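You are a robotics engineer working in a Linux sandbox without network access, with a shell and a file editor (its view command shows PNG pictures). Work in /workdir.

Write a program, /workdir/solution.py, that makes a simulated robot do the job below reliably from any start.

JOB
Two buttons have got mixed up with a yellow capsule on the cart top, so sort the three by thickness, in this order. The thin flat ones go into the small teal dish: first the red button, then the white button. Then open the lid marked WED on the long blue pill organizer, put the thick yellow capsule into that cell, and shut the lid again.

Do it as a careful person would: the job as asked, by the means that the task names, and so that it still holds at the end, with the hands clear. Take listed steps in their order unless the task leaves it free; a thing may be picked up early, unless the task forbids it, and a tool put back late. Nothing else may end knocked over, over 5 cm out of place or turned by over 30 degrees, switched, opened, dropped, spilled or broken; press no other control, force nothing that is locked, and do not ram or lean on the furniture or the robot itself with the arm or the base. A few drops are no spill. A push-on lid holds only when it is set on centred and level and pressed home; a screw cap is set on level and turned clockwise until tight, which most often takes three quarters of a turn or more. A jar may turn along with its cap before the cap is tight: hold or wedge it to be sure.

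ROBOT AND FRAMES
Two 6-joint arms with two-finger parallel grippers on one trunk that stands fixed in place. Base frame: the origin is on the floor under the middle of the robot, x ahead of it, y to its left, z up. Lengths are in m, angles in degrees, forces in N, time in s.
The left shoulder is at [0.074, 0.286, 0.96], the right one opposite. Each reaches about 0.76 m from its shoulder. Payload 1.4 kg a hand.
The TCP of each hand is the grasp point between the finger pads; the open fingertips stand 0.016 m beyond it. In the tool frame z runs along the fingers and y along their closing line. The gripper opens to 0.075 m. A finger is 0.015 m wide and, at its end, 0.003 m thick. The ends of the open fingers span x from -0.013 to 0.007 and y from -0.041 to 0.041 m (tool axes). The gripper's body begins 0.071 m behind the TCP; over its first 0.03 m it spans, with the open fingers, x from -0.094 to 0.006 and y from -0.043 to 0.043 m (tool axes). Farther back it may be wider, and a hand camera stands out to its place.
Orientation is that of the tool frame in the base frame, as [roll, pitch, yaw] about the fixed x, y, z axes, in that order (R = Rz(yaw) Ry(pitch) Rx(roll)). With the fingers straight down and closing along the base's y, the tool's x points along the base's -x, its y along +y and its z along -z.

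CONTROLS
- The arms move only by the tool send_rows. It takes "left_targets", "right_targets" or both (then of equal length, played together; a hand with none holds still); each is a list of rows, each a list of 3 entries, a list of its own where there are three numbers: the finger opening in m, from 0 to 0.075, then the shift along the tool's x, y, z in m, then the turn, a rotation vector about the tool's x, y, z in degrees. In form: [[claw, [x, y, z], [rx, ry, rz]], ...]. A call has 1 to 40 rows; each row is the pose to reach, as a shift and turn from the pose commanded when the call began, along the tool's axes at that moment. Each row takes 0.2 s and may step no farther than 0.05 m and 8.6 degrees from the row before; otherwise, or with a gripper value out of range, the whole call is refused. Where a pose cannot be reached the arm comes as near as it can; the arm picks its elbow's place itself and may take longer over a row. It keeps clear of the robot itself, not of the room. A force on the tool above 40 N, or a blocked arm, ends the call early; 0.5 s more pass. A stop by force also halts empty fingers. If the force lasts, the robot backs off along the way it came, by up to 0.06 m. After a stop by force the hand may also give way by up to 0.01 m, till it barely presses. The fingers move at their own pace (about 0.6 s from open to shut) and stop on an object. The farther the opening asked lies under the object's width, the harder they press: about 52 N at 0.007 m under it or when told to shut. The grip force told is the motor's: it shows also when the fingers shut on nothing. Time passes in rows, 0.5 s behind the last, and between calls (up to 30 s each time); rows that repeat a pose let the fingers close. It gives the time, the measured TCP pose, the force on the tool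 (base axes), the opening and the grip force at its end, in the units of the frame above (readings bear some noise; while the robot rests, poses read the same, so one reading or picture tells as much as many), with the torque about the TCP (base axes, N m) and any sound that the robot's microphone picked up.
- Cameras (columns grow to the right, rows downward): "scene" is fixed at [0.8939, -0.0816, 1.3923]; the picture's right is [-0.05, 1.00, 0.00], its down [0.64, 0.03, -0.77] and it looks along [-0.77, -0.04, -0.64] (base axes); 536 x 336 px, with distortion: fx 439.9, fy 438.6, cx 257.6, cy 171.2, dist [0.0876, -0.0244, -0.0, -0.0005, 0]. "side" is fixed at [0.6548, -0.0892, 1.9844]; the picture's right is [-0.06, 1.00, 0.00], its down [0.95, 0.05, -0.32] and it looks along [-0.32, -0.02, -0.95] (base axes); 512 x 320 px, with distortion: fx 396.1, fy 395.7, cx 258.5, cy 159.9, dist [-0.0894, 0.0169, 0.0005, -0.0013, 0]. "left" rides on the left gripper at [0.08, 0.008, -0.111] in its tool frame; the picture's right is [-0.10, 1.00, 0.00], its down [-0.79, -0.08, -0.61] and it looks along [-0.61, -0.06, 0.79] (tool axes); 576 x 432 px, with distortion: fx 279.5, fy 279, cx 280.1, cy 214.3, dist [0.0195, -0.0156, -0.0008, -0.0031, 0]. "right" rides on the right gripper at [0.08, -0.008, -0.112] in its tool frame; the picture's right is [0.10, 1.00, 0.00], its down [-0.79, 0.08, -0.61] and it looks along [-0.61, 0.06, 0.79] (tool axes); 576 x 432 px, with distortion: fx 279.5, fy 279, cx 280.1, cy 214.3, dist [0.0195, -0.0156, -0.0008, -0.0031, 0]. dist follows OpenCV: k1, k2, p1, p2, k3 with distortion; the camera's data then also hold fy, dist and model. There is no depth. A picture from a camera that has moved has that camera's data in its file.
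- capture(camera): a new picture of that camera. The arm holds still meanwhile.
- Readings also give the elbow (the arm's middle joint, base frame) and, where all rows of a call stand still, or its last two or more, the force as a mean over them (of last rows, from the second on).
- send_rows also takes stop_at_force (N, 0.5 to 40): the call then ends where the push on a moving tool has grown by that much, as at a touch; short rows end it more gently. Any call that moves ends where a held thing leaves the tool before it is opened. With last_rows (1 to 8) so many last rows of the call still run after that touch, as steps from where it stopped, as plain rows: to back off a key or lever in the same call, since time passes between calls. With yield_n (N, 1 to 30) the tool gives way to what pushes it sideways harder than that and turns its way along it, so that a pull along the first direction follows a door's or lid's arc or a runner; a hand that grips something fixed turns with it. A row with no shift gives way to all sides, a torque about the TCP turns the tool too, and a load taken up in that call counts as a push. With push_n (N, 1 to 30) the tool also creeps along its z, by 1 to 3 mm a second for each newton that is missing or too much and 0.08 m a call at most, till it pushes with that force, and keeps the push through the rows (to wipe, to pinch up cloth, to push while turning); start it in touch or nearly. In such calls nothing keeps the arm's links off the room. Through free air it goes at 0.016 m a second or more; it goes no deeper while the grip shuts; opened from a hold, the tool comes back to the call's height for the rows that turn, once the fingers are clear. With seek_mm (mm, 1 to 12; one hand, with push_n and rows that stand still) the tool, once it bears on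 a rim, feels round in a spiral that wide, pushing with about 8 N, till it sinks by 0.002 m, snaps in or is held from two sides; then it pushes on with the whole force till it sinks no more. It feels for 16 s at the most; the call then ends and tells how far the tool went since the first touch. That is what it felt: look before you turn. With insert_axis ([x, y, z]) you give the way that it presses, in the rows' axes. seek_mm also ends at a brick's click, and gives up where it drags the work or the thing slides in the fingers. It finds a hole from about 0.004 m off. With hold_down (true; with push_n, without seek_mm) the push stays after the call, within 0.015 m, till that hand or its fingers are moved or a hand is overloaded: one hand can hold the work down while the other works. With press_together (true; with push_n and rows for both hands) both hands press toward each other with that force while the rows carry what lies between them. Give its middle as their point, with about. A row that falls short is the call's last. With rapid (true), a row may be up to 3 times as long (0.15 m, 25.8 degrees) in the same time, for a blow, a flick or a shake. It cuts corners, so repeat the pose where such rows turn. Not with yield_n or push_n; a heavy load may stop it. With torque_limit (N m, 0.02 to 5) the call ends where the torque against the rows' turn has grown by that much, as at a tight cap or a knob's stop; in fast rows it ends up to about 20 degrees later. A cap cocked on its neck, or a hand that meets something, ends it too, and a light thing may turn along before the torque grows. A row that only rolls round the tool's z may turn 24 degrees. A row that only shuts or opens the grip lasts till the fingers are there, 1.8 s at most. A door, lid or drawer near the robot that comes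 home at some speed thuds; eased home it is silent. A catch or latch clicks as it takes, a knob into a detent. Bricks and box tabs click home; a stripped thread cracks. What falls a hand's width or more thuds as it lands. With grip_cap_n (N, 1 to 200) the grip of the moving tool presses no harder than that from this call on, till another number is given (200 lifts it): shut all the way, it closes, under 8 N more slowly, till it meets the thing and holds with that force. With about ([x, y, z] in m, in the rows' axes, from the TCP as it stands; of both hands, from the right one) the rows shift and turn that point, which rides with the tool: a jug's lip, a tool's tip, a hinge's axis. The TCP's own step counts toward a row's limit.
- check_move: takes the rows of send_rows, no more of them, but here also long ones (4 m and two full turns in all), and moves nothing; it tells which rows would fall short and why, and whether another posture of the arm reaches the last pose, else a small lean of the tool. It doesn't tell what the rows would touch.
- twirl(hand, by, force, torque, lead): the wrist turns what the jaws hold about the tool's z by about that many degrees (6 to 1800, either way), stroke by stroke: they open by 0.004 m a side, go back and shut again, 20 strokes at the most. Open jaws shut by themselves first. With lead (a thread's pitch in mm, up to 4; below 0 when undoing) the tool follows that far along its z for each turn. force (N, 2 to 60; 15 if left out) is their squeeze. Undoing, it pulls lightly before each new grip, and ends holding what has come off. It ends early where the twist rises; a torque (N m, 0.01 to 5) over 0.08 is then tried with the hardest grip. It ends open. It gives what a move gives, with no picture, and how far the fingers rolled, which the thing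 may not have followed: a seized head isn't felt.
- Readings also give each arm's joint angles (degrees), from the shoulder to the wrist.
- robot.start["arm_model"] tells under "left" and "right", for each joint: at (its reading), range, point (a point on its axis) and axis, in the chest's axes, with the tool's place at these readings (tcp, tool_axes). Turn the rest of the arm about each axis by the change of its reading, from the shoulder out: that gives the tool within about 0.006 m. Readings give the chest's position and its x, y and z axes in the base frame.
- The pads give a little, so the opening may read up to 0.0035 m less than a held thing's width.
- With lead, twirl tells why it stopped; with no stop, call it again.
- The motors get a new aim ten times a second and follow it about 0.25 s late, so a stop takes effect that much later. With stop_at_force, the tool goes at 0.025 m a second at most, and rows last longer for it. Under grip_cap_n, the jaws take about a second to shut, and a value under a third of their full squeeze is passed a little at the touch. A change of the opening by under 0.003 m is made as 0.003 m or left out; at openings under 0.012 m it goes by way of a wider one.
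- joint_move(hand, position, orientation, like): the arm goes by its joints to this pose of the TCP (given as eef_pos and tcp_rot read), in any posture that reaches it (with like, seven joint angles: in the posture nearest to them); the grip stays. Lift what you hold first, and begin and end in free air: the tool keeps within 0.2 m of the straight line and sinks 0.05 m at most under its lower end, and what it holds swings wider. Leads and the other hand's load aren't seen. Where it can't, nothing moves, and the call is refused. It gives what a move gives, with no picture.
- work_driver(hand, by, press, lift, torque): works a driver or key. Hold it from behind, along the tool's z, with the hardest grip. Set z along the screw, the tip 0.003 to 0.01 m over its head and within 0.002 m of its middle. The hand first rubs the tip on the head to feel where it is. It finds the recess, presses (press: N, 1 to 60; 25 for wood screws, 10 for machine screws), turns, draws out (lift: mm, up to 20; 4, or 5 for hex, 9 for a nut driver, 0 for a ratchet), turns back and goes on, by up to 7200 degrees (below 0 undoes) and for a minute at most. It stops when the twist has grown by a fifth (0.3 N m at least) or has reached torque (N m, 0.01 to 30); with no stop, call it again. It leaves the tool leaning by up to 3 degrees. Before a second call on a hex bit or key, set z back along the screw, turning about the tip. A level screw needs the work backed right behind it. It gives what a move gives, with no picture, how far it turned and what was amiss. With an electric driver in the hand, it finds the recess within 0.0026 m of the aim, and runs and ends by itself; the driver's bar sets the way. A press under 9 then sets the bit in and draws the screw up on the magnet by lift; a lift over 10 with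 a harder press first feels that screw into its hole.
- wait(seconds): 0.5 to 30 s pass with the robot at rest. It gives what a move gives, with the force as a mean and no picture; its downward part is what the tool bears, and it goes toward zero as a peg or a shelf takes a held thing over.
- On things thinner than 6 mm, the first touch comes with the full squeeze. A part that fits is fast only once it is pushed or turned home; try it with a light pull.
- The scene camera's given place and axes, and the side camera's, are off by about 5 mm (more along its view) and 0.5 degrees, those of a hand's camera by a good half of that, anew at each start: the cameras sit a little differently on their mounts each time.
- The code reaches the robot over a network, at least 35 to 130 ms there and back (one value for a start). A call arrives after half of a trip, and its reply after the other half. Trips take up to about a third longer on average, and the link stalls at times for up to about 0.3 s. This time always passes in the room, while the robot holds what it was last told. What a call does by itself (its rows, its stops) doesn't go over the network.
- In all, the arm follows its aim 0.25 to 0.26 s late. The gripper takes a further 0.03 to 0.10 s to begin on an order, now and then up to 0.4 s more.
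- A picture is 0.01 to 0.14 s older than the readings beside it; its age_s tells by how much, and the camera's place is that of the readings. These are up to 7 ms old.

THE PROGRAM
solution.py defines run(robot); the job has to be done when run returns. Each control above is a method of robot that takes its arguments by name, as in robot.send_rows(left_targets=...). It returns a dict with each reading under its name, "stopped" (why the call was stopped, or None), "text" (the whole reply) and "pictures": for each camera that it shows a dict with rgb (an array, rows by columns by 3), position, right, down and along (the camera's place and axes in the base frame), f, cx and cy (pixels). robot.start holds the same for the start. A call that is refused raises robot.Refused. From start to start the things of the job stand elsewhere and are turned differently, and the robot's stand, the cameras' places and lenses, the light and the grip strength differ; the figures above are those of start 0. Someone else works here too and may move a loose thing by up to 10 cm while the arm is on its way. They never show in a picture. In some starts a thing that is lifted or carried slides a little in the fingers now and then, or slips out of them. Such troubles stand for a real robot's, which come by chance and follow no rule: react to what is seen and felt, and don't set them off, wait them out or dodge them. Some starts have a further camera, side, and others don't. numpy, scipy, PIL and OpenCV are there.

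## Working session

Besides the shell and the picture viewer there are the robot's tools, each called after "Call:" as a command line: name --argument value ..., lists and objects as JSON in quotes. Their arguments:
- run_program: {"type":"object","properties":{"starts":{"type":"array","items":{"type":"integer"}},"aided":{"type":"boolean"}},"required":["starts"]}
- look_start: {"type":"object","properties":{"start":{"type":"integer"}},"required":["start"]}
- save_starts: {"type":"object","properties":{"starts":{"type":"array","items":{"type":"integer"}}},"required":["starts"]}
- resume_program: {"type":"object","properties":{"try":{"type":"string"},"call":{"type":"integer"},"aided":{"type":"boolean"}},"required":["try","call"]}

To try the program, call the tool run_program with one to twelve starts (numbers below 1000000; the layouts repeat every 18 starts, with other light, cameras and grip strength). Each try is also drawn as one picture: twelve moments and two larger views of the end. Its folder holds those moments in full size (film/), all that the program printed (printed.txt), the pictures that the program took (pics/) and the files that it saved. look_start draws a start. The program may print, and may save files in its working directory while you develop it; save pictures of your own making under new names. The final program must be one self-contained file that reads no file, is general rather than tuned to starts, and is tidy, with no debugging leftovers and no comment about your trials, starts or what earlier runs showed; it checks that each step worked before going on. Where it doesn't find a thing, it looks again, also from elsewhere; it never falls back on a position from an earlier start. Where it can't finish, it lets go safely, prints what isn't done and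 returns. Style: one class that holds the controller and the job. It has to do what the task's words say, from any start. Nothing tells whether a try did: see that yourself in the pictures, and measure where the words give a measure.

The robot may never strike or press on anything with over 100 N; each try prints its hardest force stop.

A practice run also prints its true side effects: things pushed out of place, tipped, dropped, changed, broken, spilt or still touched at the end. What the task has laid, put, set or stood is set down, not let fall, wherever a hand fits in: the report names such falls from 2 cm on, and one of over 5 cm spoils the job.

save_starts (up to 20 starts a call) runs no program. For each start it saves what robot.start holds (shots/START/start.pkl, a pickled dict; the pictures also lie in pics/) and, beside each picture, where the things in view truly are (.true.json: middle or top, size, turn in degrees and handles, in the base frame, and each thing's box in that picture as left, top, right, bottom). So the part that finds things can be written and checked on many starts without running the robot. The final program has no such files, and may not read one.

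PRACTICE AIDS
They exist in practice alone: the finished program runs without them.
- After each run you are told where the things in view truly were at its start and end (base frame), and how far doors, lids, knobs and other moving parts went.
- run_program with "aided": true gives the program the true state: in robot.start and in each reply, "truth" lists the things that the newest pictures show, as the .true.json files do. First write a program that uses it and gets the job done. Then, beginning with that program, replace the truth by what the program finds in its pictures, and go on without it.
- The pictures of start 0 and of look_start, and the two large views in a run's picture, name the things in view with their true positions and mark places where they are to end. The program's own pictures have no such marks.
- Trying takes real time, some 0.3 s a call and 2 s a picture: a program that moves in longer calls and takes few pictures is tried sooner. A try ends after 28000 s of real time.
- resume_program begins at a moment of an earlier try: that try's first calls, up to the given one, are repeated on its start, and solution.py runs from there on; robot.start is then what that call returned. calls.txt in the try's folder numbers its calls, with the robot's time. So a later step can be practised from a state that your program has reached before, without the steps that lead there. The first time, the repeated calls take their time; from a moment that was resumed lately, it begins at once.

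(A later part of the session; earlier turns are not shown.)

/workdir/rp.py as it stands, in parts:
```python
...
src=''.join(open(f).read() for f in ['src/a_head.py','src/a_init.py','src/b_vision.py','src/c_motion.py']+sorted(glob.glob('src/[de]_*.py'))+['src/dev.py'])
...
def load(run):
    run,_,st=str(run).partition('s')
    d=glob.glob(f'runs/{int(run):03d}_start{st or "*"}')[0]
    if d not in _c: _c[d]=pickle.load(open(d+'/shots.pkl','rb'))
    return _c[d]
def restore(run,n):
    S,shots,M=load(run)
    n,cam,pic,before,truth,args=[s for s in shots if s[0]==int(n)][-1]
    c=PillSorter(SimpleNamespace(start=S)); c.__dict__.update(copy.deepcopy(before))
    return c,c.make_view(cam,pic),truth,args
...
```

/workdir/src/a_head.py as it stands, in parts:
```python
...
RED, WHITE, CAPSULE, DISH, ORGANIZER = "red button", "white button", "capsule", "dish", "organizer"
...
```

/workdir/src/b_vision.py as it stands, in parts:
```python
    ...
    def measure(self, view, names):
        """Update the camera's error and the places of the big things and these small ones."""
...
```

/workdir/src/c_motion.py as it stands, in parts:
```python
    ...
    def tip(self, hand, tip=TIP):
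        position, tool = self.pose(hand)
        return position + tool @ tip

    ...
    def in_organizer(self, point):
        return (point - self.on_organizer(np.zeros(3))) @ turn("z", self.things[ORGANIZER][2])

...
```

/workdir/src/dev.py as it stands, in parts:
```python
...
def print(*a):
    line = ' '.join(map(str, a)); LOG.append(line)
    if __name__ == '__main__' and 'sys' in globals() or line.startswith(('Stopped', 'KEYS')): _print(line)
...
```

```bash
cd /workdir; cat src/b_vision.py
```

```text
    # ---- Seeing ----

    def make_view(self, camera, picture):
        """A picture with its colours sorted and its camera where it is believed to be."""
        axes = np.array([picture["right"], picture["down"], picture["along"]], float).T
        view = SimpleNamespace(
            camera=camera, rgb=picture["rgb"].astype(np.float32), focal=picture["f"],
            matrix=np.array([[picture["f"], 0, picture["cx"]],
                             [0, picture.get("fy", picture["f"]), picture["cy"]], [0, 0, 1]], float),
            dist=np.array(picture.get("dist", np.zeros(5)), float),
            read_axes=Rotation.from_matrix(axes).as_matrix(),
            pivot=np.array(picture["position"], float), tool=np.eye(3), error=self.error[camera],
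            found={}, anchored=False)
        if camera in HANDS:
            arm = self.arms[camera]
            view.tool = view.read_axes @ arm.camera_axes.T
            view.pivot = view.pivot - view.tool @ arm.camera_given
        view.masks, view.scores = colours(view.rgb)
        view.clear = ~self.own_fingers(view)
        view.position, view.axes = self.camera_pose(view, self.error[camera])
        return view

    def own_fingers(self, view):
        """A generous mask of the gripper in its own camera's picture."""
        mask = np.zeros(view.rgb.shape[:2], np.uint8)
        if view.camera not in HANDS:
            return mask > 0
        arm, gap = self.arms[view.camera], self.reading[view.camera + "_finger_gap"]
        lens = SimpleNamespace(matrix=view.matrix, dist=view.dist, position=arm.camera_place, axes=arm.camera_axes)
        parts = finger_solids(gap, FINGER[:2]) + finger_solids(gap, FINGER[1:])
        for part in parts + [box((-0.094, 0.0), (-0.06, 0.06), (-0.071, -0.09))]:
            cv2.fillConvexPoly(mask, cv2.convexHull(to_pixels(lens, part).astype(np.int32)), 1)
        margin = 5 if arm.calibrated else 21
        return cv2.dilate(mask, np.ones((margin, margin))) > 0

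    def camera_pose(self, view, error):
        """The camera's pose if its readings are off by this shift (mm) and turn."""
        tilt = from_vector(error[3:])
        lever = view.tool @ self.arms[view.camera].camera_place if view.camera in HANDS else np.zeros(3)
        return view.pivot + error[:3] / 1000 + tilt @ lever, tilt @ view.read_axes

    def floor_under(self, name, place):
        return self.top + (DISH_FLOOR if name in SMALL and self.in_dish(place) else 0.0)

    def in_dish(self, place):
        return DISH in self.things and np.hypot(*(place[:2] - self.things[DISH][:2])) < 0.042

    def solids(self, name, place, floor):
        """A thing's convex parts at a place (x, y, yaw)."""
        parts = organizer_solids(self.cell_y, self.lid_angle) if name == ORGANIZER else [SOLIDS[name]]
        spin = from_vector(place[2] * UP)
        return [part @ spin.T + [place[0], place[1], floor] for part in parts]

    def blobs(self, view, name, least_area):
        """Masks of the patches of a thing's colour within reach and near its last place, largest first."""
        count, labels, stats, middles = cv2.connectedComponentsWithStats(view.masks[name].astype(np.uint8))
        spots = on_level(view, to_rays(view, middles), self.top)
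        return [labels == k for k in np.argsort(-stats[:, cv2.CC_STAT_AREA])
                if k and stats[k, cv2.CC_STAT_AREA] >= least_area
                and 0.2 < spots[k, 0] < 0.8 and abs(spots[k, 1]) < 0.55 and self.moved(name, spots[k]) < 0.27]

    def moved(self, name, place):
        """How far a place is from where a thing was last seen."""
        return np.hypot(*(place[:2] - self.things.get(name, place)[:2]))

    def fit_alone(self, view, name, seen, guess, freedom):
        """Fit one thing to what is seen of it. Its size may differ by the freedom, as if it lay
        at another height. Gives its place, that size, the rim's misfit and the fit's cost."""
        floor = self.floor_under(name, guess)

        def errors(values):
            middle = np.array([values[0] / 1000, values[1] / 1000, floor])
            solids = [middle + (solid - middle) * (1 + values[3] / 100)
                      for solid in self.solids(name, [middle[0], middle[1], values[2]], floor)]
            return misfit(view, seen, solids, view.position, view.axes)

        def residuals(values, width):
            return np.r_[soften(np.concatenate(errors(values)), width),
                         values[3] / (100 * freedom), (values[2] - guess[2]) / 100]

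        values = np.r_[guess[:2] * 1000, guess[2], 0.0]
        for width in (20.0, 1.5):
            fit = least_squares(residuals, values, args=(width,), xtol=1e-5, ftol=1e-4, max_nfev=25)
            values = fit.x
        error, along = np.abs(errors(values)[0]), np.r_[8 * turn("z", values[2])[:2, 1], 0, 0]
        slid = np.minimum(np.abs(errors(values + along)[0]), np.abs(errors(values - along)[0]))
        return SimpleNamespace(place=np.r_[values[:2] / 1000, values[2]], size=1 + values[3] / 100, seen=seen,
                               error=error, cost=fit.cost, at_ends=((error < 1.5) & (slid > 2)).sum())

    def perimeter(self, view, name, place):
        solid = np.concatenate(self.solids(name, place, self.floor_under(name, place)))
        hull = silhouette(solid, view.position, view.axes)
        return np.linalg.norm(np.roll(hull, 1, 0) - hull, axis=1).sum() * view.focal

    def trace_organizer(self, view):
        """What is seen of the organizer, and its blue pixels as points at the height of its lids."""
        blobs = self.blobs(view, ORGANIZER, 120)
        if not blobs:
            return None, None
        spots = [on_level(view, to_rays(view, np.argwhere(b)[::5, ::-1]), self.top + 0.02)[:, :2]
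                 for b in blobs]
        near = [k for k, s in enumerate(spots) if np.hypot(*(s.mean(0) - spots[0].mean(0))) < 0.25]
        core = np.any([blobs[k] for k in near], 0)
        reach = 0.025 * view.focal / np.linalg.norm(view.position - [*spots[0].mean(0), self.top])
        walls = view.masks["bluish"] & view.clear & ~view.masks[DISH] & ~view.masks[RED]
        walls &= ndimage.distance_transform_edt(~core) < reach
        mask = ndimage.binary_propagation(core, mask=core | ndimage.binary_opening(walls))
        rim = trace(mask, view.scores[ORGANIZER], view.masks["wood"] & view.clear)[::2]
        if len(rim) < 40:
            return None, None
        return evidence(view, rim, core), np.concatenate([spots[k] for k in near])

    def find_organizer(self, view):
        """Fit the organizer from where it last was, or anew if that is clearly better."""
        seen, spots = self.trace_organizer(view)
        if not seen:
            return None
        corners = cv2.boxPoints(cv2.minAreaRect(spots.astype(np.float32)))
        side = max(corners[1] - corners[0], corners[2] - corners[1], key=np.linalg.norm)
        guess = np.r_[corners.mean(0), np.degrees(np.arctan2(side[1], side[0])) % 180 - 90]
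        fit = self.fit_alone(view, ORGANIZER, seen, guess, 0.01)
        if ORGANIZER in self.things:
            unmoved = self.fit_alone(view, ORGANIZER, seen, self.things[ORGANIZER], 0.01)
            fit = unmoved if unmoved.cost < 1.1 * fit.cost + 10 else fit
        view.anchored = fit.at_ends > 8
        if not view.anchored:
            if ORGANIZER not in self.things:
                return None
            fit.place = self.things[ORGANIZER]
        return fit if np.percentile(fit.error, 60) < 4 else None

    def find_dish(self, view):
        blobs = self.blobs(view, DISH, 150)
        if not blobs:
            return None
        rim = trace(blobs[0], view.scores[DISH], view.masks["wood"] & view.clear)[::2]
        if len(rim) < 15:
            return None
        seen = evidence(view, rim, blobs[0])
        guess = np.r_[on_level(view, seen[1], self.top + DISH_HEIGHT).mean(0)[:2], 0]
        fit = self.fit_alone(view, DISH, seen, guess, 0.02)
        share = 2 * (fit.error < 2).sum() / self.perimeter(view, DISH, fit.place)
        return fit if share > 0.3 and abs(fit.size - 1) < 0.15 else None

    def spots_that_stand_out(self, view, name, score):
        """Points on the cart top where a thing's score peaks, with the scores in and around each."""
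        middle = self.things[ORGANIZER]
        xs = np.arange(middle[0] - 0.24, middle[0] + 0.22, 0.0015)
        ys = np.arange(middle[1] - 0.45, middle[1] + 0.35, 0.0015)
        points = grid(xs, ys, self.top + 0.004)
        flat = cv2.GaussianBlur(sample(view, np.maximum(score, -15), points), (0, 0), 1.2)
        span = 13 if name == CAPSULE else 23
        around = np.max([cv2.morphologyEx(flat, cv2.MORPH_OPEN, line) for line in LINES], 0)
        allowed = view.masks[RED] if name == RED else ~(view.masks[RED] | view.masks[ORGANIZER])
        lids = cv2.morphologyEx(view.masks[ORGANIZER].astype(np.uint8), cv2.MORPH_CLOSE, np.ones((9, 9)))
        rise = cv2.GaussianBlur(flat - around, (0, 0), span / 9)
        rise *= sample(view, allowed & (lids == 0), points) > 0.5
        peaks = np.argwhere((rise == ndimage.maximum_filter(rise, span)) & (rise > 8))
        peaks = sorted(map(tuple, peaks), key=lambda p: -rise[p])[:8]
        return [(points[p], flat[p], around[p]) for p in peaks]

    def find_small(self, view, name):
        """Look for a small thing by its colour's strength, and by its share, which shadows leave alone."""
        strength = cv2.GaussianBlur(view.scores[name], (0, 0), 0.8)
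        share = 180 * strength / (cv2.GaussianBlur(view.rgb.max(2), (0, 0), 0.8) + 35)
        fits = [self.fit_small(view, name, smooth, *spot)
                for smooth in (strength, share) for spot in self.spots_that_stand_out(view, name, smooth)]
        return max(filter(None, fits), key=lambda fit: fit.merit, default=None)

    def fit_small(self, view, name, smooth, point, inside, outside):
        """The fit to a spot's outline, if that has the colour, size and shape of a small thing."""
        column, row = np.round(to_pixels(view, point)).astype(int)
        radius = 0.0125 * view.focal / ((point - view.position) @ view.axes[:, 2])
        rows, columns = np.ogrid[:smooth.shape[0], :smooth.shape[1]]
        distance = np.hypot(rows - row, columns - column)
        window, pale = distance < 2.2 * radius + 3, view.rgb.min(2)
        if not (window & (distance > 1.3 * radius)).any():
            return None
        glints = 1.2 * (name != WHITE) * np.maximum(pale - np.percentile(pale[window & (distance > 1.3 * radius)], 92), 0)
        score, smooth = view.scores[name] + glints, smooth + cv2.GaussianBlur(glints, (0, 0), 0.8)
        mask = ndimage.binary_fill_holes((smooth > (inside + outside) / 2) & window)
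        labels = cv2.connectedComponents(mask.astype(np.uint8), connectivity=4)[1]
        label = ndimage.map_coordinates(labels, [[row], [column]], order=0)[0]
        mask = labels == label
        if not label or not self.has_colour(name, view.rgb[mask].mean(0)):
            return None
        backdrop = view.masks["wood"] | view.masks[DISH] | (name != WHITE) & (pale > 100)
        rim = trace(mask, score, backdrop, np.clip(radius / 7, 1.5, 2.5))
        if len(rim) < 10:
            return None
        spots = on_level(view, to_rays(view, np.argwhere(mask)[:, ::-1]), point[2])[:, :2]
        lengthwise = np.linalg.eigh(np.cov(spots.T))[1][:, 1]
        guess = np.r_[spots.mean(0), np.degrees(np.arctan2(lengthwise[1], lengthwise[0]))]
        fit = self.fit_alone(view, name, evidence(view, rim, mask), guess, 0.03)
        good = fit.error < 0.6 + radius / 40
        share = min(1.0, 1.1 * good.sum() / self.perimeter(view, name, fit.place))
        fit.merit = np.sqrt(inside - outside) * share * good.mean()
        view.debug.append((name, fit.place, fit.size, share, good.mean(), inside - outside))
        return fit if share > 0.42 and good.mean() > 0.6 and abs(fit.size - 1) < 0.15 and fit.merit > 1.6 else None

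    @staticmethod
    def has_colour(name, rgb):
        red, green, blue = rgb
        if name == WHITE:
            return rgb.min() > 0.62 * rgb.max() and rgb.min() > 40
        if name == CAPSULE:
            return 0.52 * red < green < 1.05 * red and blue < 0.62 * green
        return green < 0.55 * red

    def adjust(self, view, found, doubt):
        """Fit the camera's error and the found things' places together to their outlines.
        A thing far from where it was last seen counts as moved."""
        floors = [self.floor_under(name, fit.place) for name, fit in found.items()]
        scale = np.array([1000, 1000, 1])
        before = self.error[view.camera]

        def residuals(values, width):
            position, axes = self.camera_pose(view, values[:6])
            parts = [(values[:6] - before) / np.repeat(doubt, 3)]
            for (name, fit), floor, place in zip(found.items(), floors, values[6:].reshape(-1, 3)):
                error = misfit(view, fit.seen, self.solids(name, place / scale, floor), position, axes)
                trust = {ORGANIZER: 15, CAPSULE: 1.5}.get(name, 4)
                parts.append(soften(np.concatenate(error), width) * trust / np.sqrt(len(error[0])))
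                shift = place - self.things.get(name, fit.place) * scale
                parts.append(soften(shift[:2] / 3, 2 * width) * (name in self.things))
                if name == ORGANIZER:
                    parts.append([soften(shift[2], 1.5), 0.0 if view.anchored else 10 * shift[1]])
                else:
                    parts.append([(place[2] - fit.place[2]) / 100])
            return np.concatenate(parts)

        values = np.r_[view.error, np.concatenate([fit.place * scale for fit in found.values()])]
        for width in (4.0, 0.8):
            values = least_squares(residuals, values, args=(width,), xtol=1e-5, ftol=1e-4, max_nfev=20).x
        view.error = values[:6]
        view.position, view.axes = self.camera_pose(view, view.error)
        for fit, place in zip(found.values(), values[6:].reshape(-1, 3)):
            fit.place = place / scale

    def measure(self, view, names):
        """Update the camera's error and the places of the big things and these small ones."""
        view.debug = []
        doubt = (3.0, 1.0) if view.camera in self.aligned else (10.0, 4.0)
        if view.camera not in HANDS:
            doubt = (4.0, 0.4)
        found = {ORGANIZER: self.find_organizer(view), DISH: self.find_dish(view)}
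        found = {name: fit for name, fit in found.items() if fit and self.moved(name, fit.place) < 0.2}
        if found:
            self.adjust(view, found, doubt)
        if ORGANIZER in found:
            self.things.setdefault(ORGANIZER, found[ORGANIZER].place)
            self.aligned.add(view.camera)
        if ORGANIZER in self.things:
            found.update({name: fit for name in names if (fit := self.find_small(view, name))})
        if found:
            self.adjust(view, found, doubt)
        self.error[view.camera], view.found = view.error, found
        self.things.update({name: fit.place for name, fit in found.items()})
        if ORGANIZER in found:
            self.measure_room(view)
        return view

    def measure_lid(self, view):
        """Take the lid's angle from the organizer's outline. A lid that is just ajar looks shut."""
        def cost(angle):
            self.lid_angle = angle
            solids = self.solids(ORGANIZER, self.things[ORGANIZER], self.top)
            error = np.concatenate(misfit(view, view.found[ORGANIZER].seen, solids, view.position, view.axes))
            return (soften(error, 2.0) ** 2).sum() + 30 * (angle > 0)

        self.lid_angle = min([0, *range(30, 113, 2)], key=cost)

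    def cell_is_filled(self, view):
        """Whether a patch of the capsule's colour shows in the open cell."""
        points = grid(np.arange(-0.024, 0.024, 0.001), self.cell_y + np.arange(-0.015, 0.0151, 0.001), 0.012)
        red, green, blue = np.moveaxis(sample(view, view.rgb, self.on_organizer(points)), -1, 0)
        view.yellow = ((red + green) / 2 > 1.3 * blue + 4).sum()
        return ORGANIZER in view.found and view.yellow > 60

    def measure_room(self, view):
        """Note how far to the left the cart top is seen to be bare. Mirrored wood looks darker."""
        x, y, _ = self.things[ORGANIZER]
        ys = y + np.arange(0, 0.43, 0.003)
        wood = sample(view, view.masks["wood"] * view.rgb[..., 0], grid(x + np.arange(0, 0.14, 0.005), ys, self.top))
        bare = (wood > 0.72 * np.percentile(wood[:, ys < y + BODY[1]], 85)).mean(0) > 0.2
        self.free_to = max(self.free_to, ys[np.argmin(np.r_[(bare | (ys < y + BODY[1] + 0.01))[:-1], False])])

    def measure_top(self, view):
        """Take the cart top's height from how long the organizer looks."""
        fit = self.find_organizer(view)
        if fit:
            size = self.fit_alone(view, ORGANIZER, fit.seen, fit.place, 1.0).size
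            self.top = view.position[2] - (view.position[2] - self.top) / size

    def calibrate_camera(self, view):
        """Find the hand camera's true place on the hand from the open fingertips' outlines."""
        arm = self.arms[view.camera]
        tips = finger_solids(arm.gap, FINGER[:2])
        red, _, blue = np.moveaxis(view.rgb, -1, 0)
        lit = 2 * red - blue
        tool = SimpleNamespace(matrix=view.matrix, dist=view.dist, position=arm.camera_place, axes=arm.camera_axes)
        outlines = []
        for tip in tips:
            end, root = to_pixels(tool, [tip[:4].mean(0), tip[4:].mean(0)])
            window = np.zeros(lit.shape, np.uint8)
            cv2.circle(window, tuple(int(v) for v in end), 55, 1, -1)
            smooth = cv2.GaussianBlur(lit, (0, 0), 0.8)
            level = np.percentile(smooth[window > 0], [4, 60])
            mask = (smooth < level @ [0.6, 0.4]) & ~view.masks[ORGANIZER] & ~view.masks[DISH] & (window > 0)
            labels = cv2.connectedComponents(cv2.morphologyEx(mask.astype(np.uint8), cv2.MORPH_OPEN, np.ones((2, 2))))[1]
            under = labels[int(root[1]), int(root[0]) - 12:int(root[0]) + 13]
            if not under.any():
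                return
            mask = mask & ndimage.binary_dilation(labels == np.bincount(under[under > 0]).argmax())
            rim = trace(mask, -lit, view.masks["wood"] & (smooth > level.mean()))
            rim = rim[np.linalg.norm(rim - end, axis=1) < 45]
            if len(rim) < 40:
                return
            outlines.append(rim[rim[:, 1] < rim[:, 1].min() + 28])
        rays = [to_rays(view, rim) for rim in outlines]

        def errors(shift):
            return [outline_error(r, [tip], arm.camera_given + shift / 1000, arm.camera_axes) * view.focal
                    for r, tip in zip(rays, tips)]

        shift = np.zeros(3)
        for width in (8.0, 0.8):
            shift = least_squares(lambda s: np.r_[soften(np.concatenate(errors(s)), width), s / 5], shift).x
        view.tipdebug = (shift, [(len(e), (np.abs(e) < 1).mean()) for e in errors(shift)], rays)
        if all((np.abs(e) < 1).sum() > 42 for e in errors(shift)) and np.abs(shift).max() < 12:
            arm.camera_place, arm.calibrated = arm.camera_given + shift / 1000, True
```

```bash
cd /workdir; cat src/dev.py exp/all.py rp.py summ.sh mkres.py exp/r1.py
```

```text
import pickle, time
_print = print
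LOG = []
def print(*a):
    line = ' '.join(map(str, a)); LOG.append(line)
    if __name__ == '__main__' and 'sys' in globals() or line.startswith(('Stopped', 'KEYS')): _print(line)
np.set_printoptions(precision=1, suppress=True, linewidth=200)
KEY = {RED: 'button', WHITE: 'button', CAPSULE: 'capsule', DISH: 'dish', ORGANIZER: 'organizer'}
def rays_px(v,r): return cv2.projectPoints(np.c_[r,np.ones(len(r))],np.zeros(3),np.zeros(3),v.matrix,v.dist)[0].reshape(-1,2)
def overlay(c,v,sc=2,gamma=0.7,title=''):
    im=(255*(np.clip(v.rgb,0,255)/255)**gamma).astype(np.uint8)[:,:,::-1]
    im=cv2.resize(im,None,fx=sc,fy=sc,interpolation=cv2.INTER_CUBIC)
    P=lambda px:np.round(((px+.5)*sc-.5)*16).astype(np.int32)
    for n,p in c.things.items():
        for s in c.solids(n,p,c.floor_under(n,p)):
            h=silhouette(s,v.position,v.axes)
            if np.abs(h).max()<1.7: cv2.polylines(im,[P(rays_px(v,h))],True,(0,255,0) if n in v.found else (255,255,255),1,cv2.LINE_AA,4)
    R=[f.seen[0] for f in v.found.values()]+list(getattr(v,'tipdebug',[0,0,[]])[2])
    if v.camera in HANDS:
        a=c.arms[v.camera]
        for s in finger_solids(c.reading[v.camera+'_finger_gap'],FINGER[:2]):
            cv2.polylines(im,[P(rays_px(v,silhouette(s,a.camera_place,a.camera_axes)))],True,(255,255,0),1,cv2.LINE_AA,4)
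    for r in R:
        for p in P(rays_px(v,r)): cv2.circle(im,tuple(map(int,p)),14,(255,0,255),-1,cv2.LINE_AA,4)
    cv2.putText(im,title,(4,40),0,1,(0,255,255),2)
    return im

class Spy:
    def __init__(s, robot):
        s.r, s.start, s.Refused, s.n, s.truth = robot, robot.start, robot.Refused, 0, robot.start.get('truth') or []
        s.keys = set(); s.known = {}
    def __getattr__(s, k):
        def f(**kw):
            s.n += 1
            o = getattr(s.r, k)(**kw)
            s.truth = o.get('truth') or s.truth
            for t in o.get('truth') or []:
                if 'centre' in t and t['name'].endswith(('button', 'capsule', 'dish', 'organizer')):
                    old = s.known.setdefault(t['name'], [])
                    if not any(np.hypot(*np.subtract(p, t['centre'])[:2]) < 0.006 for p in old):
                        old.append(t['centre']); print(f'   #{s.n} AT', t['name'], t['centre'], t['yaw'])
            extra = [l for l in o['text'].split('\n') if l and not l.startswith(('left', 'right', 'time_s', 'chest', 'stops so far')) or 'reach' in l]
            if k != 'capture' and (extra or o['stopped']): print(f'   #{s.n} |', '' if o['stopped'] else extra, str(o['stopped'] or '')[:90], o.get('heard') or '')
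            s.keys |= set(o)
            return o
        return f

class Dev(PillSorter):
    def __init__(self, robot):
        self.shots, self.moves = [], []
        super().__init__(Spy(robot))
    def true(self, key):
        return [t for t in self.robot.truth if t['name'].endswith(key)]
    def state(self):
        o, l = self.true('organizer'), self.true('wednesday lid')
        others = [(t['name'].split()[-2], t['now']) for t in self.true('day lid') if 'wednes' not in t['name'] and abs(t['now']) > 0.5]
        return f"org {[(t['centre'], t['yaw'], t['tilt']) for t in o]} lid {[t['now'] for t in l]} {others or ''}"
    def make_view(self, camera, picture):
        v = super().make_view(camera, picture); v.picture = picture
        return v
    def measure(self, view, *a, **k):
        import copy
        before = copy.deepcopy({k: v for k, v in self.__dict__.items() if k not in ('robot', 'shots', 'reading', 'moves')})
        before['reading'] = {k: v for k, v in self.reading.items() if k not in ('pictures', 'truth')}
        v = super().measure(view, *a, **k)
        n = self.robot.n
        self.shots.append((n, v.camera, v.picture, before, self.robot.truth, a))
        line = f'#{n} look {v.camera} err {self.error[v.camera]} {"A" if v.anchored else ""}'
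        off = np.zeros(2)
        o = self.true('organizer')
        if o and ORGANIZER in self.things: off = (self.things[ORGANIZER][:2] - o[0]['centre'][:2]) * 1000
        for name in v.found:
            T = self.true(KEY[name]); line += f' {name[:3]}'
            if T:
                t = min(T, key=lambda t: np.hypot(*(self.things[name][:2] - t['centre'][:2])))
                line += f"{(self.things[name][:2] - t['centre'][:2]) * 1000 - off * (name != ORGANIZER)}"
            else: line += f'{self.things[name] * [1000, 1000, 1]}'
        if hasattr(v, 'tipdebug'): line += f' tips {v.tipdebug[0]} {self.arms[v.camera].calibrated}'
        print(line)
        cv2.imwrite(f'o{n:03d}_{v.camera}.jpg', overlay(self, v, title=f'{n} {v.camera}'))
        return v
    def choose(self, hand, options, *a, **k):
        b = super().choose(hand, options, *a, **k)
        print('   plan', hand, b and {k: (round(float(v), 3) if np.isscalar(v) and not isinstance(v, str) else v) for k, v in vars(b).items() if k not in ('pose', 'hand', 'cost', 'axes')}, b and f'lean {np.degrees(np.arccos(-b.pose[1][2,2])):.0f} head {np.degrees(np.arctan2(b.pose[1][1,2],b.pose[1][0,2])):.0f}')
        return b
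    def measure_lid(self, view):
        super().measure_lid(view); print('   LID', self.lid_angle, self.state())
    def cell_is_filled(self, view):
        r = super().cell_is_filled(view); print('   FILLED', r, view.yellow, [(t['centre'], t['yaw']) for t in self.true('capsule')]); return r
    def bear(self, hand, force, **k):
        ok = super().bear(hand, force, **k)
        print(f"#{self.robot.n} bear {hand} {force} F {self.reading[hand+'_force']} tip {(self.tip(hand)-self.on_organizer(np.zeros(3)))*1000}", self.state())
        return ok
    def glide(self, hand, poses, *a, **k):
        ok = super().glide(hand, poses, *a, **k)
        p, R = self.pose(hand)
        print(f"#{self.robot.n} t={self.reading['time_s']} {hand} tip to {(poses[-1][0]+poses[-1][1]@TIP-self.top*UP)*1000} miss {(p-poses[-1][0])*1000} {np.linalg.norm(to_vector(R@poses[-1][1].T)):.1f}deg F {self.reading[hand+'_force']} {'' if ok else 'NOT OK'}")
        return ok
    def send(self, hand, aims, **k):
        ok = super().send(hand, aims, **k)
        q = self.joint_angles(hand); qa = self.inverse(hand, self.arms[hand].aim, q)
        J = self.forward(hand, q)[2]
        self.moves.append((self.robot.n, hand, qa, q, np.array(self.reading[hand+'_joint angles']), np.r_[self.reading[hand+'_force'], self.reading[hand+'_ft_torque']], J, self.arms[hand].rising.copy()))
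        return ok
    def grip(self, hand, *a, **k):
        r = super().grip(hand, *a, **k)
        print(f"#{self.robot.n} {hand} grip {a} -> {self.reading[hand+'_finger_gap']} {self.reading[hand+'_grasp_force']}", f'tip {self.in_organizer(self.tip(hand))*1000}' if ORGANIZER in self.things else '', self.state() if hand == 'left' else '')
        return r
    def relax(self, hand):
        super().relax(hand); print(f"#{self.robot.n} relax {hand} F {self.reading[hand+'_force']}", self.state())
    def dump(self):
        open('log.txt', 'w').write('\n'.join(LOG) + '\n')
        pickle.dump((self.robot.start, self.shots, self.moves), open('shots.pkl', 'wb'))
for _n in 'survey sort_button pick_up put_in_dish set_aside open_lid hold_organizer undo_catch swing_lid fill_cell put_in_cell lower_lid press_lid shut_lid'.split():
    def _f(self, *a, _n=_n, **k):
        print(f'== {_n}', *[x for x in a if isinstance(x, (str, float))], f'#{self.robot.n}')
        return getattr(PillSorter, _n)(self, *a, **k)
    setattr(Dev, _n, _f)
def run(robot):
    c = Dev(robot)
    try: job(c)
    finally:
        c.dump(); print('KEYS', 'calls', c.robot.n, 'cpu', round(time.process_time()))
def job(c):
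    c.work()
# rp.py run:n ... replays looks offline with the current vision code -> view/a.png ; run:all prints all
import sys,glob,copy
src=''.join(open(f).read() for f in ['src/a_head.py','src/a_init.py','src/b_vision.py','src/c_motion.py']+sorted(glob.glob('src/[de]_*.py'))+['src/dev.py'])
exec(src)
from mont import mont
_c={}
def load(run):
    run,_,st=str(run).partition('s')
    d=glob.glob(f'runs/{int(run):03d}_start{st or "*"}')[0]
    if d not in _c: _c[d]=pickle.load(open(d+'/shots.pkl','rb'))
    return _c[d]
def restore(run,n):
    S,shots,M=load(run)
    n,cam,pic,before,truth,args=[s for s in shots if s[0]==int(n)][-1]
    c=PillSorter(SimpleNamespace(start=S)); c.__dict__.update(copy.deepcopy(before))
    return c,c.make_view(cam,pic),truth,args
def report(c,v,truth):
    line=f'{v.camera} err {c.error[v.camera]} {"A" if v.anchored else ""}'
    tr=lambda k:[t for t in truth if t['name'].endswith(k)]
    off=(c.things[ORGANIZER][:2]-tr('organizer')[0]['centre'][:2])*1000 if tr('organizer') else 0
    for name in v.found:
        T=tr(KEY[name]); line+=' '+name[:3]
        if T:
            t=min(T,key=lambda t:np.hypot(*(c.things[name][:2]-t['centre'][:2])))
            line+=f"{(c.things[name][:2]-t['centre'][:2])*1000-off*(name!=ORGANIZER)}"
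    return line
if __name__=='__main__':
    ims=[]
    for a in sys.argv[1:]:
        run,n=a.split(':')
        for k in ([s[0] for s in load(run)[1]] if n=='all' else n.split(',')):
            c,v,truth,args=restore(run,k)
            c.measure(v,*args); print(run,k,report(c,v,truth))
            if n!='all':
                for x in getattr(v,'debug',[]): print('    ',x[0],x[1]*[1000,1000,1],np.round(x[2:],2).tolist())
                ims.append(cv2.resize(overlay(c,v,title=f'{run}:{k}'),None,fx=.65,fy=.65,interpolation=cv2.INTER_AREA))
    if ims: cv2.imwrite('view/a.png',mont(ims,2))
#!/bin/sh
# summ.sh RUN : short digest of each start's log
for d in runs/$1_start*; do echo "--- $d: $(grep -c '== pick_up' $d/log.txt) picks, $(grep -c '== undo' $d/log.txt) catches, $(grep -c '== press_lid' $d/log.txt) presses"; grep -E " \| |NOT OK|Stopped|LID|FILLED|\('(thurs|tues|fri|mon)day" $d/log.txt | cut -c1-170 | sed 's/the commanded pose.*//' | head -${2:-12}; done
# mkres.py run(s start) n exp/x.py : solution.py that continues from the look at call n (resume_program try, call=n)
exec(open('rp.py').read().split("if __name__")[0])
import base64,os,zlib
S,shots,M=load(sys.argv[1]); before=[s for s in shots if s[0]==int(sys.argv[2])][-1][3]
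blob=base64.b64encode(zlib.compress(pickle.dumps(before))).decode()
open('/tmp/res.py','w').write(f'''
import base64, zlib
def run(robot):
    c = Dev.__new__(Dev); c.shots, c.moves, c.robot = [], [], Spy(robot); c.robot.n = {sys.argv[2]}
    c.__dict__.update(pickle.loads(zlib.decompress(base64.b64decode("{blob}"))))
    c.reading.update({{k: v for k, v in robot.start.items() if k != "pictures"}})
    try: job(c)
    finally: c.dump(); print('KEYS', 'calls', c.robot.n)
''')
os.system(f'./build.sh src/dev.py /tmp/res.py {sys.argv[3]}')
def job(c):
    c.look('left', ()); plan = c.plan_catch(); y = -0.0225
    c.settle("left", c.at_cell([-0.055, y, 0.035], plan), 0.003)
    c.settle("left", c.at_cell([-0.046, y, 0.025], plan), 0.001)
    c.glide("left", [c.at_cell([-0.0235, y, 0.025], plan)], 0.02, touching=True)
    c.grip('left', 0.02)
    c.bear('left', -5 * UP); c.bear('left', -12 * UP)
    for gap in (0.0165, 0.013, 0.0095):
        ok = c.grip('left', gap, 55, rows=4); print('   F', c.reading['left_force'], c.reading['left_ft_torque'], c.reading['right_force'], c.reading['left_eef_pos'], c.reading['left_tcp_rot'])
        if not ok: break
```

```bash
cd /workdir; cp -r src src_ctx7
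cat > t9.py <<'EOF'
exec(open('rp.py').read().split("if __name__")[0].replace("exec(src)","exec(src.replace('{ORGANIZER: 15,','{ORGANIZER: TR[0],'))"))
TR=[15]
truth={14:(4.8,-6.1),10:(4.8,2.3),16:(2,-4.1),7:(5.6,-2.2),15:(0,-5.7)}
for s in truth:
    S,shots,M=load(f'34s{s}')
    ns=[x[0] for x in shots][-4:]
    print('start',s,'true shift x,z',truth[s])
    for n in ns[2:]:
        line=''
        for tr in (15,5,2.5):
            TR[0]=tr
            c,v,t,args=restore(f'34s{s}',n)
            a=c.in_organizer(c.tip('left'))
            c.measure(v,())
            line+=f"  tr{tr} {(c.in_organizer(c.tip('left'))-a)*1000}"
        print('  ',n,line)
EOF
python t9.py; python rp.py 34s14:46,48,50,52 | grep -v "^  "
```

```text
start 14 true shift x,z (4.8, -6.1)
   50   tr15 [ 1.5 -1.2 -2.7]  tr5 [ 0.2 -0.6 -1.5]  tr2.5 [-0.3 -0.3 -1.3]
   52   tr15 [-1.9 -4.5 -2.5]  tr5 [-2.  -0.1 -2.5]  tr2.5 [-2.  -0.2 -2.4]
start 10 true shift x,z (4.8, 2.3)
   23   tr15 [-0.   0.7  1.1]  tr5 [0.2 0.5 0.8]  tr2.5 [0.4 0.4 0.7]
   25   tr15 [ -0.8 -14.2   2.6]  tr5 [ 0.8 -0.1  1.4]  tr2.5 [0.9 0.1 1.4]
start 16 true shift x,z (2, -4.1)
   28   tr15 [-0.3 -1.4 -1.9]  tr5 [-1.3 -0.8 -0.8]  tr2.5 [-1.  -0.6 -0.7]
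   30   tr15 [-4.2  2.1 -0.5]  tr5 [-2.7  0.2 -1. ]  tr2.5 [-1.9  0.1 -1.1]
start 7 true shift x,z (5.6, -2.2)
   27   tr15 [ 0.2 -0.2 -1. ]  tr5 [-0.1 -0.1 -0.6]  tr2.5 [-0.2 -0.1 -0.5]
   29   tr15 [ 0.7 -6.1 -1.3]  tr5 [ 0.7 -0.1 -1.5]  tr2.5 [ 0.1 -0.1 -1.3]
start 15 true shift x,z (0, -5.7)
   57   tr15 [-2.8 -2.3 -1.2]  tr5 [-2.7 -2.1 -1. ]  tr2.5 [-2.2 -2.  -1.1]
   59   tr15 [-4.9  0.3 -2. ]  tr5 [-4.7  0.3 -2. ]  tr2.5 [-3.6  0.  -2.2]
34s14 46 left err [ 1.3 13.3 -7.6  3.9  2.4 -1.8] A org[-4.6  3.6] red[-0.6  3.6] cap[1.8 3. ]
34s14 48 left err [ 0.3 11.5 -8.7  4.   2.2 -2. ] A org[-3.9  4.1] red[-0.3  3.5] cap[0.7 3.5]
34s14 50 left err [  0.5  10.8 -10.6   4.4   2.4  -1.7] A org[-4.   4.2] red[-0.2  3.3] cap[0.6 4.3]
34s14 52 left err [  0.6   7.5 -12.2   3.5   2.1  -3. ]  org[-3.2  4.1] red[-2.6  0.6] cap[ 0.1 -0.2]
```

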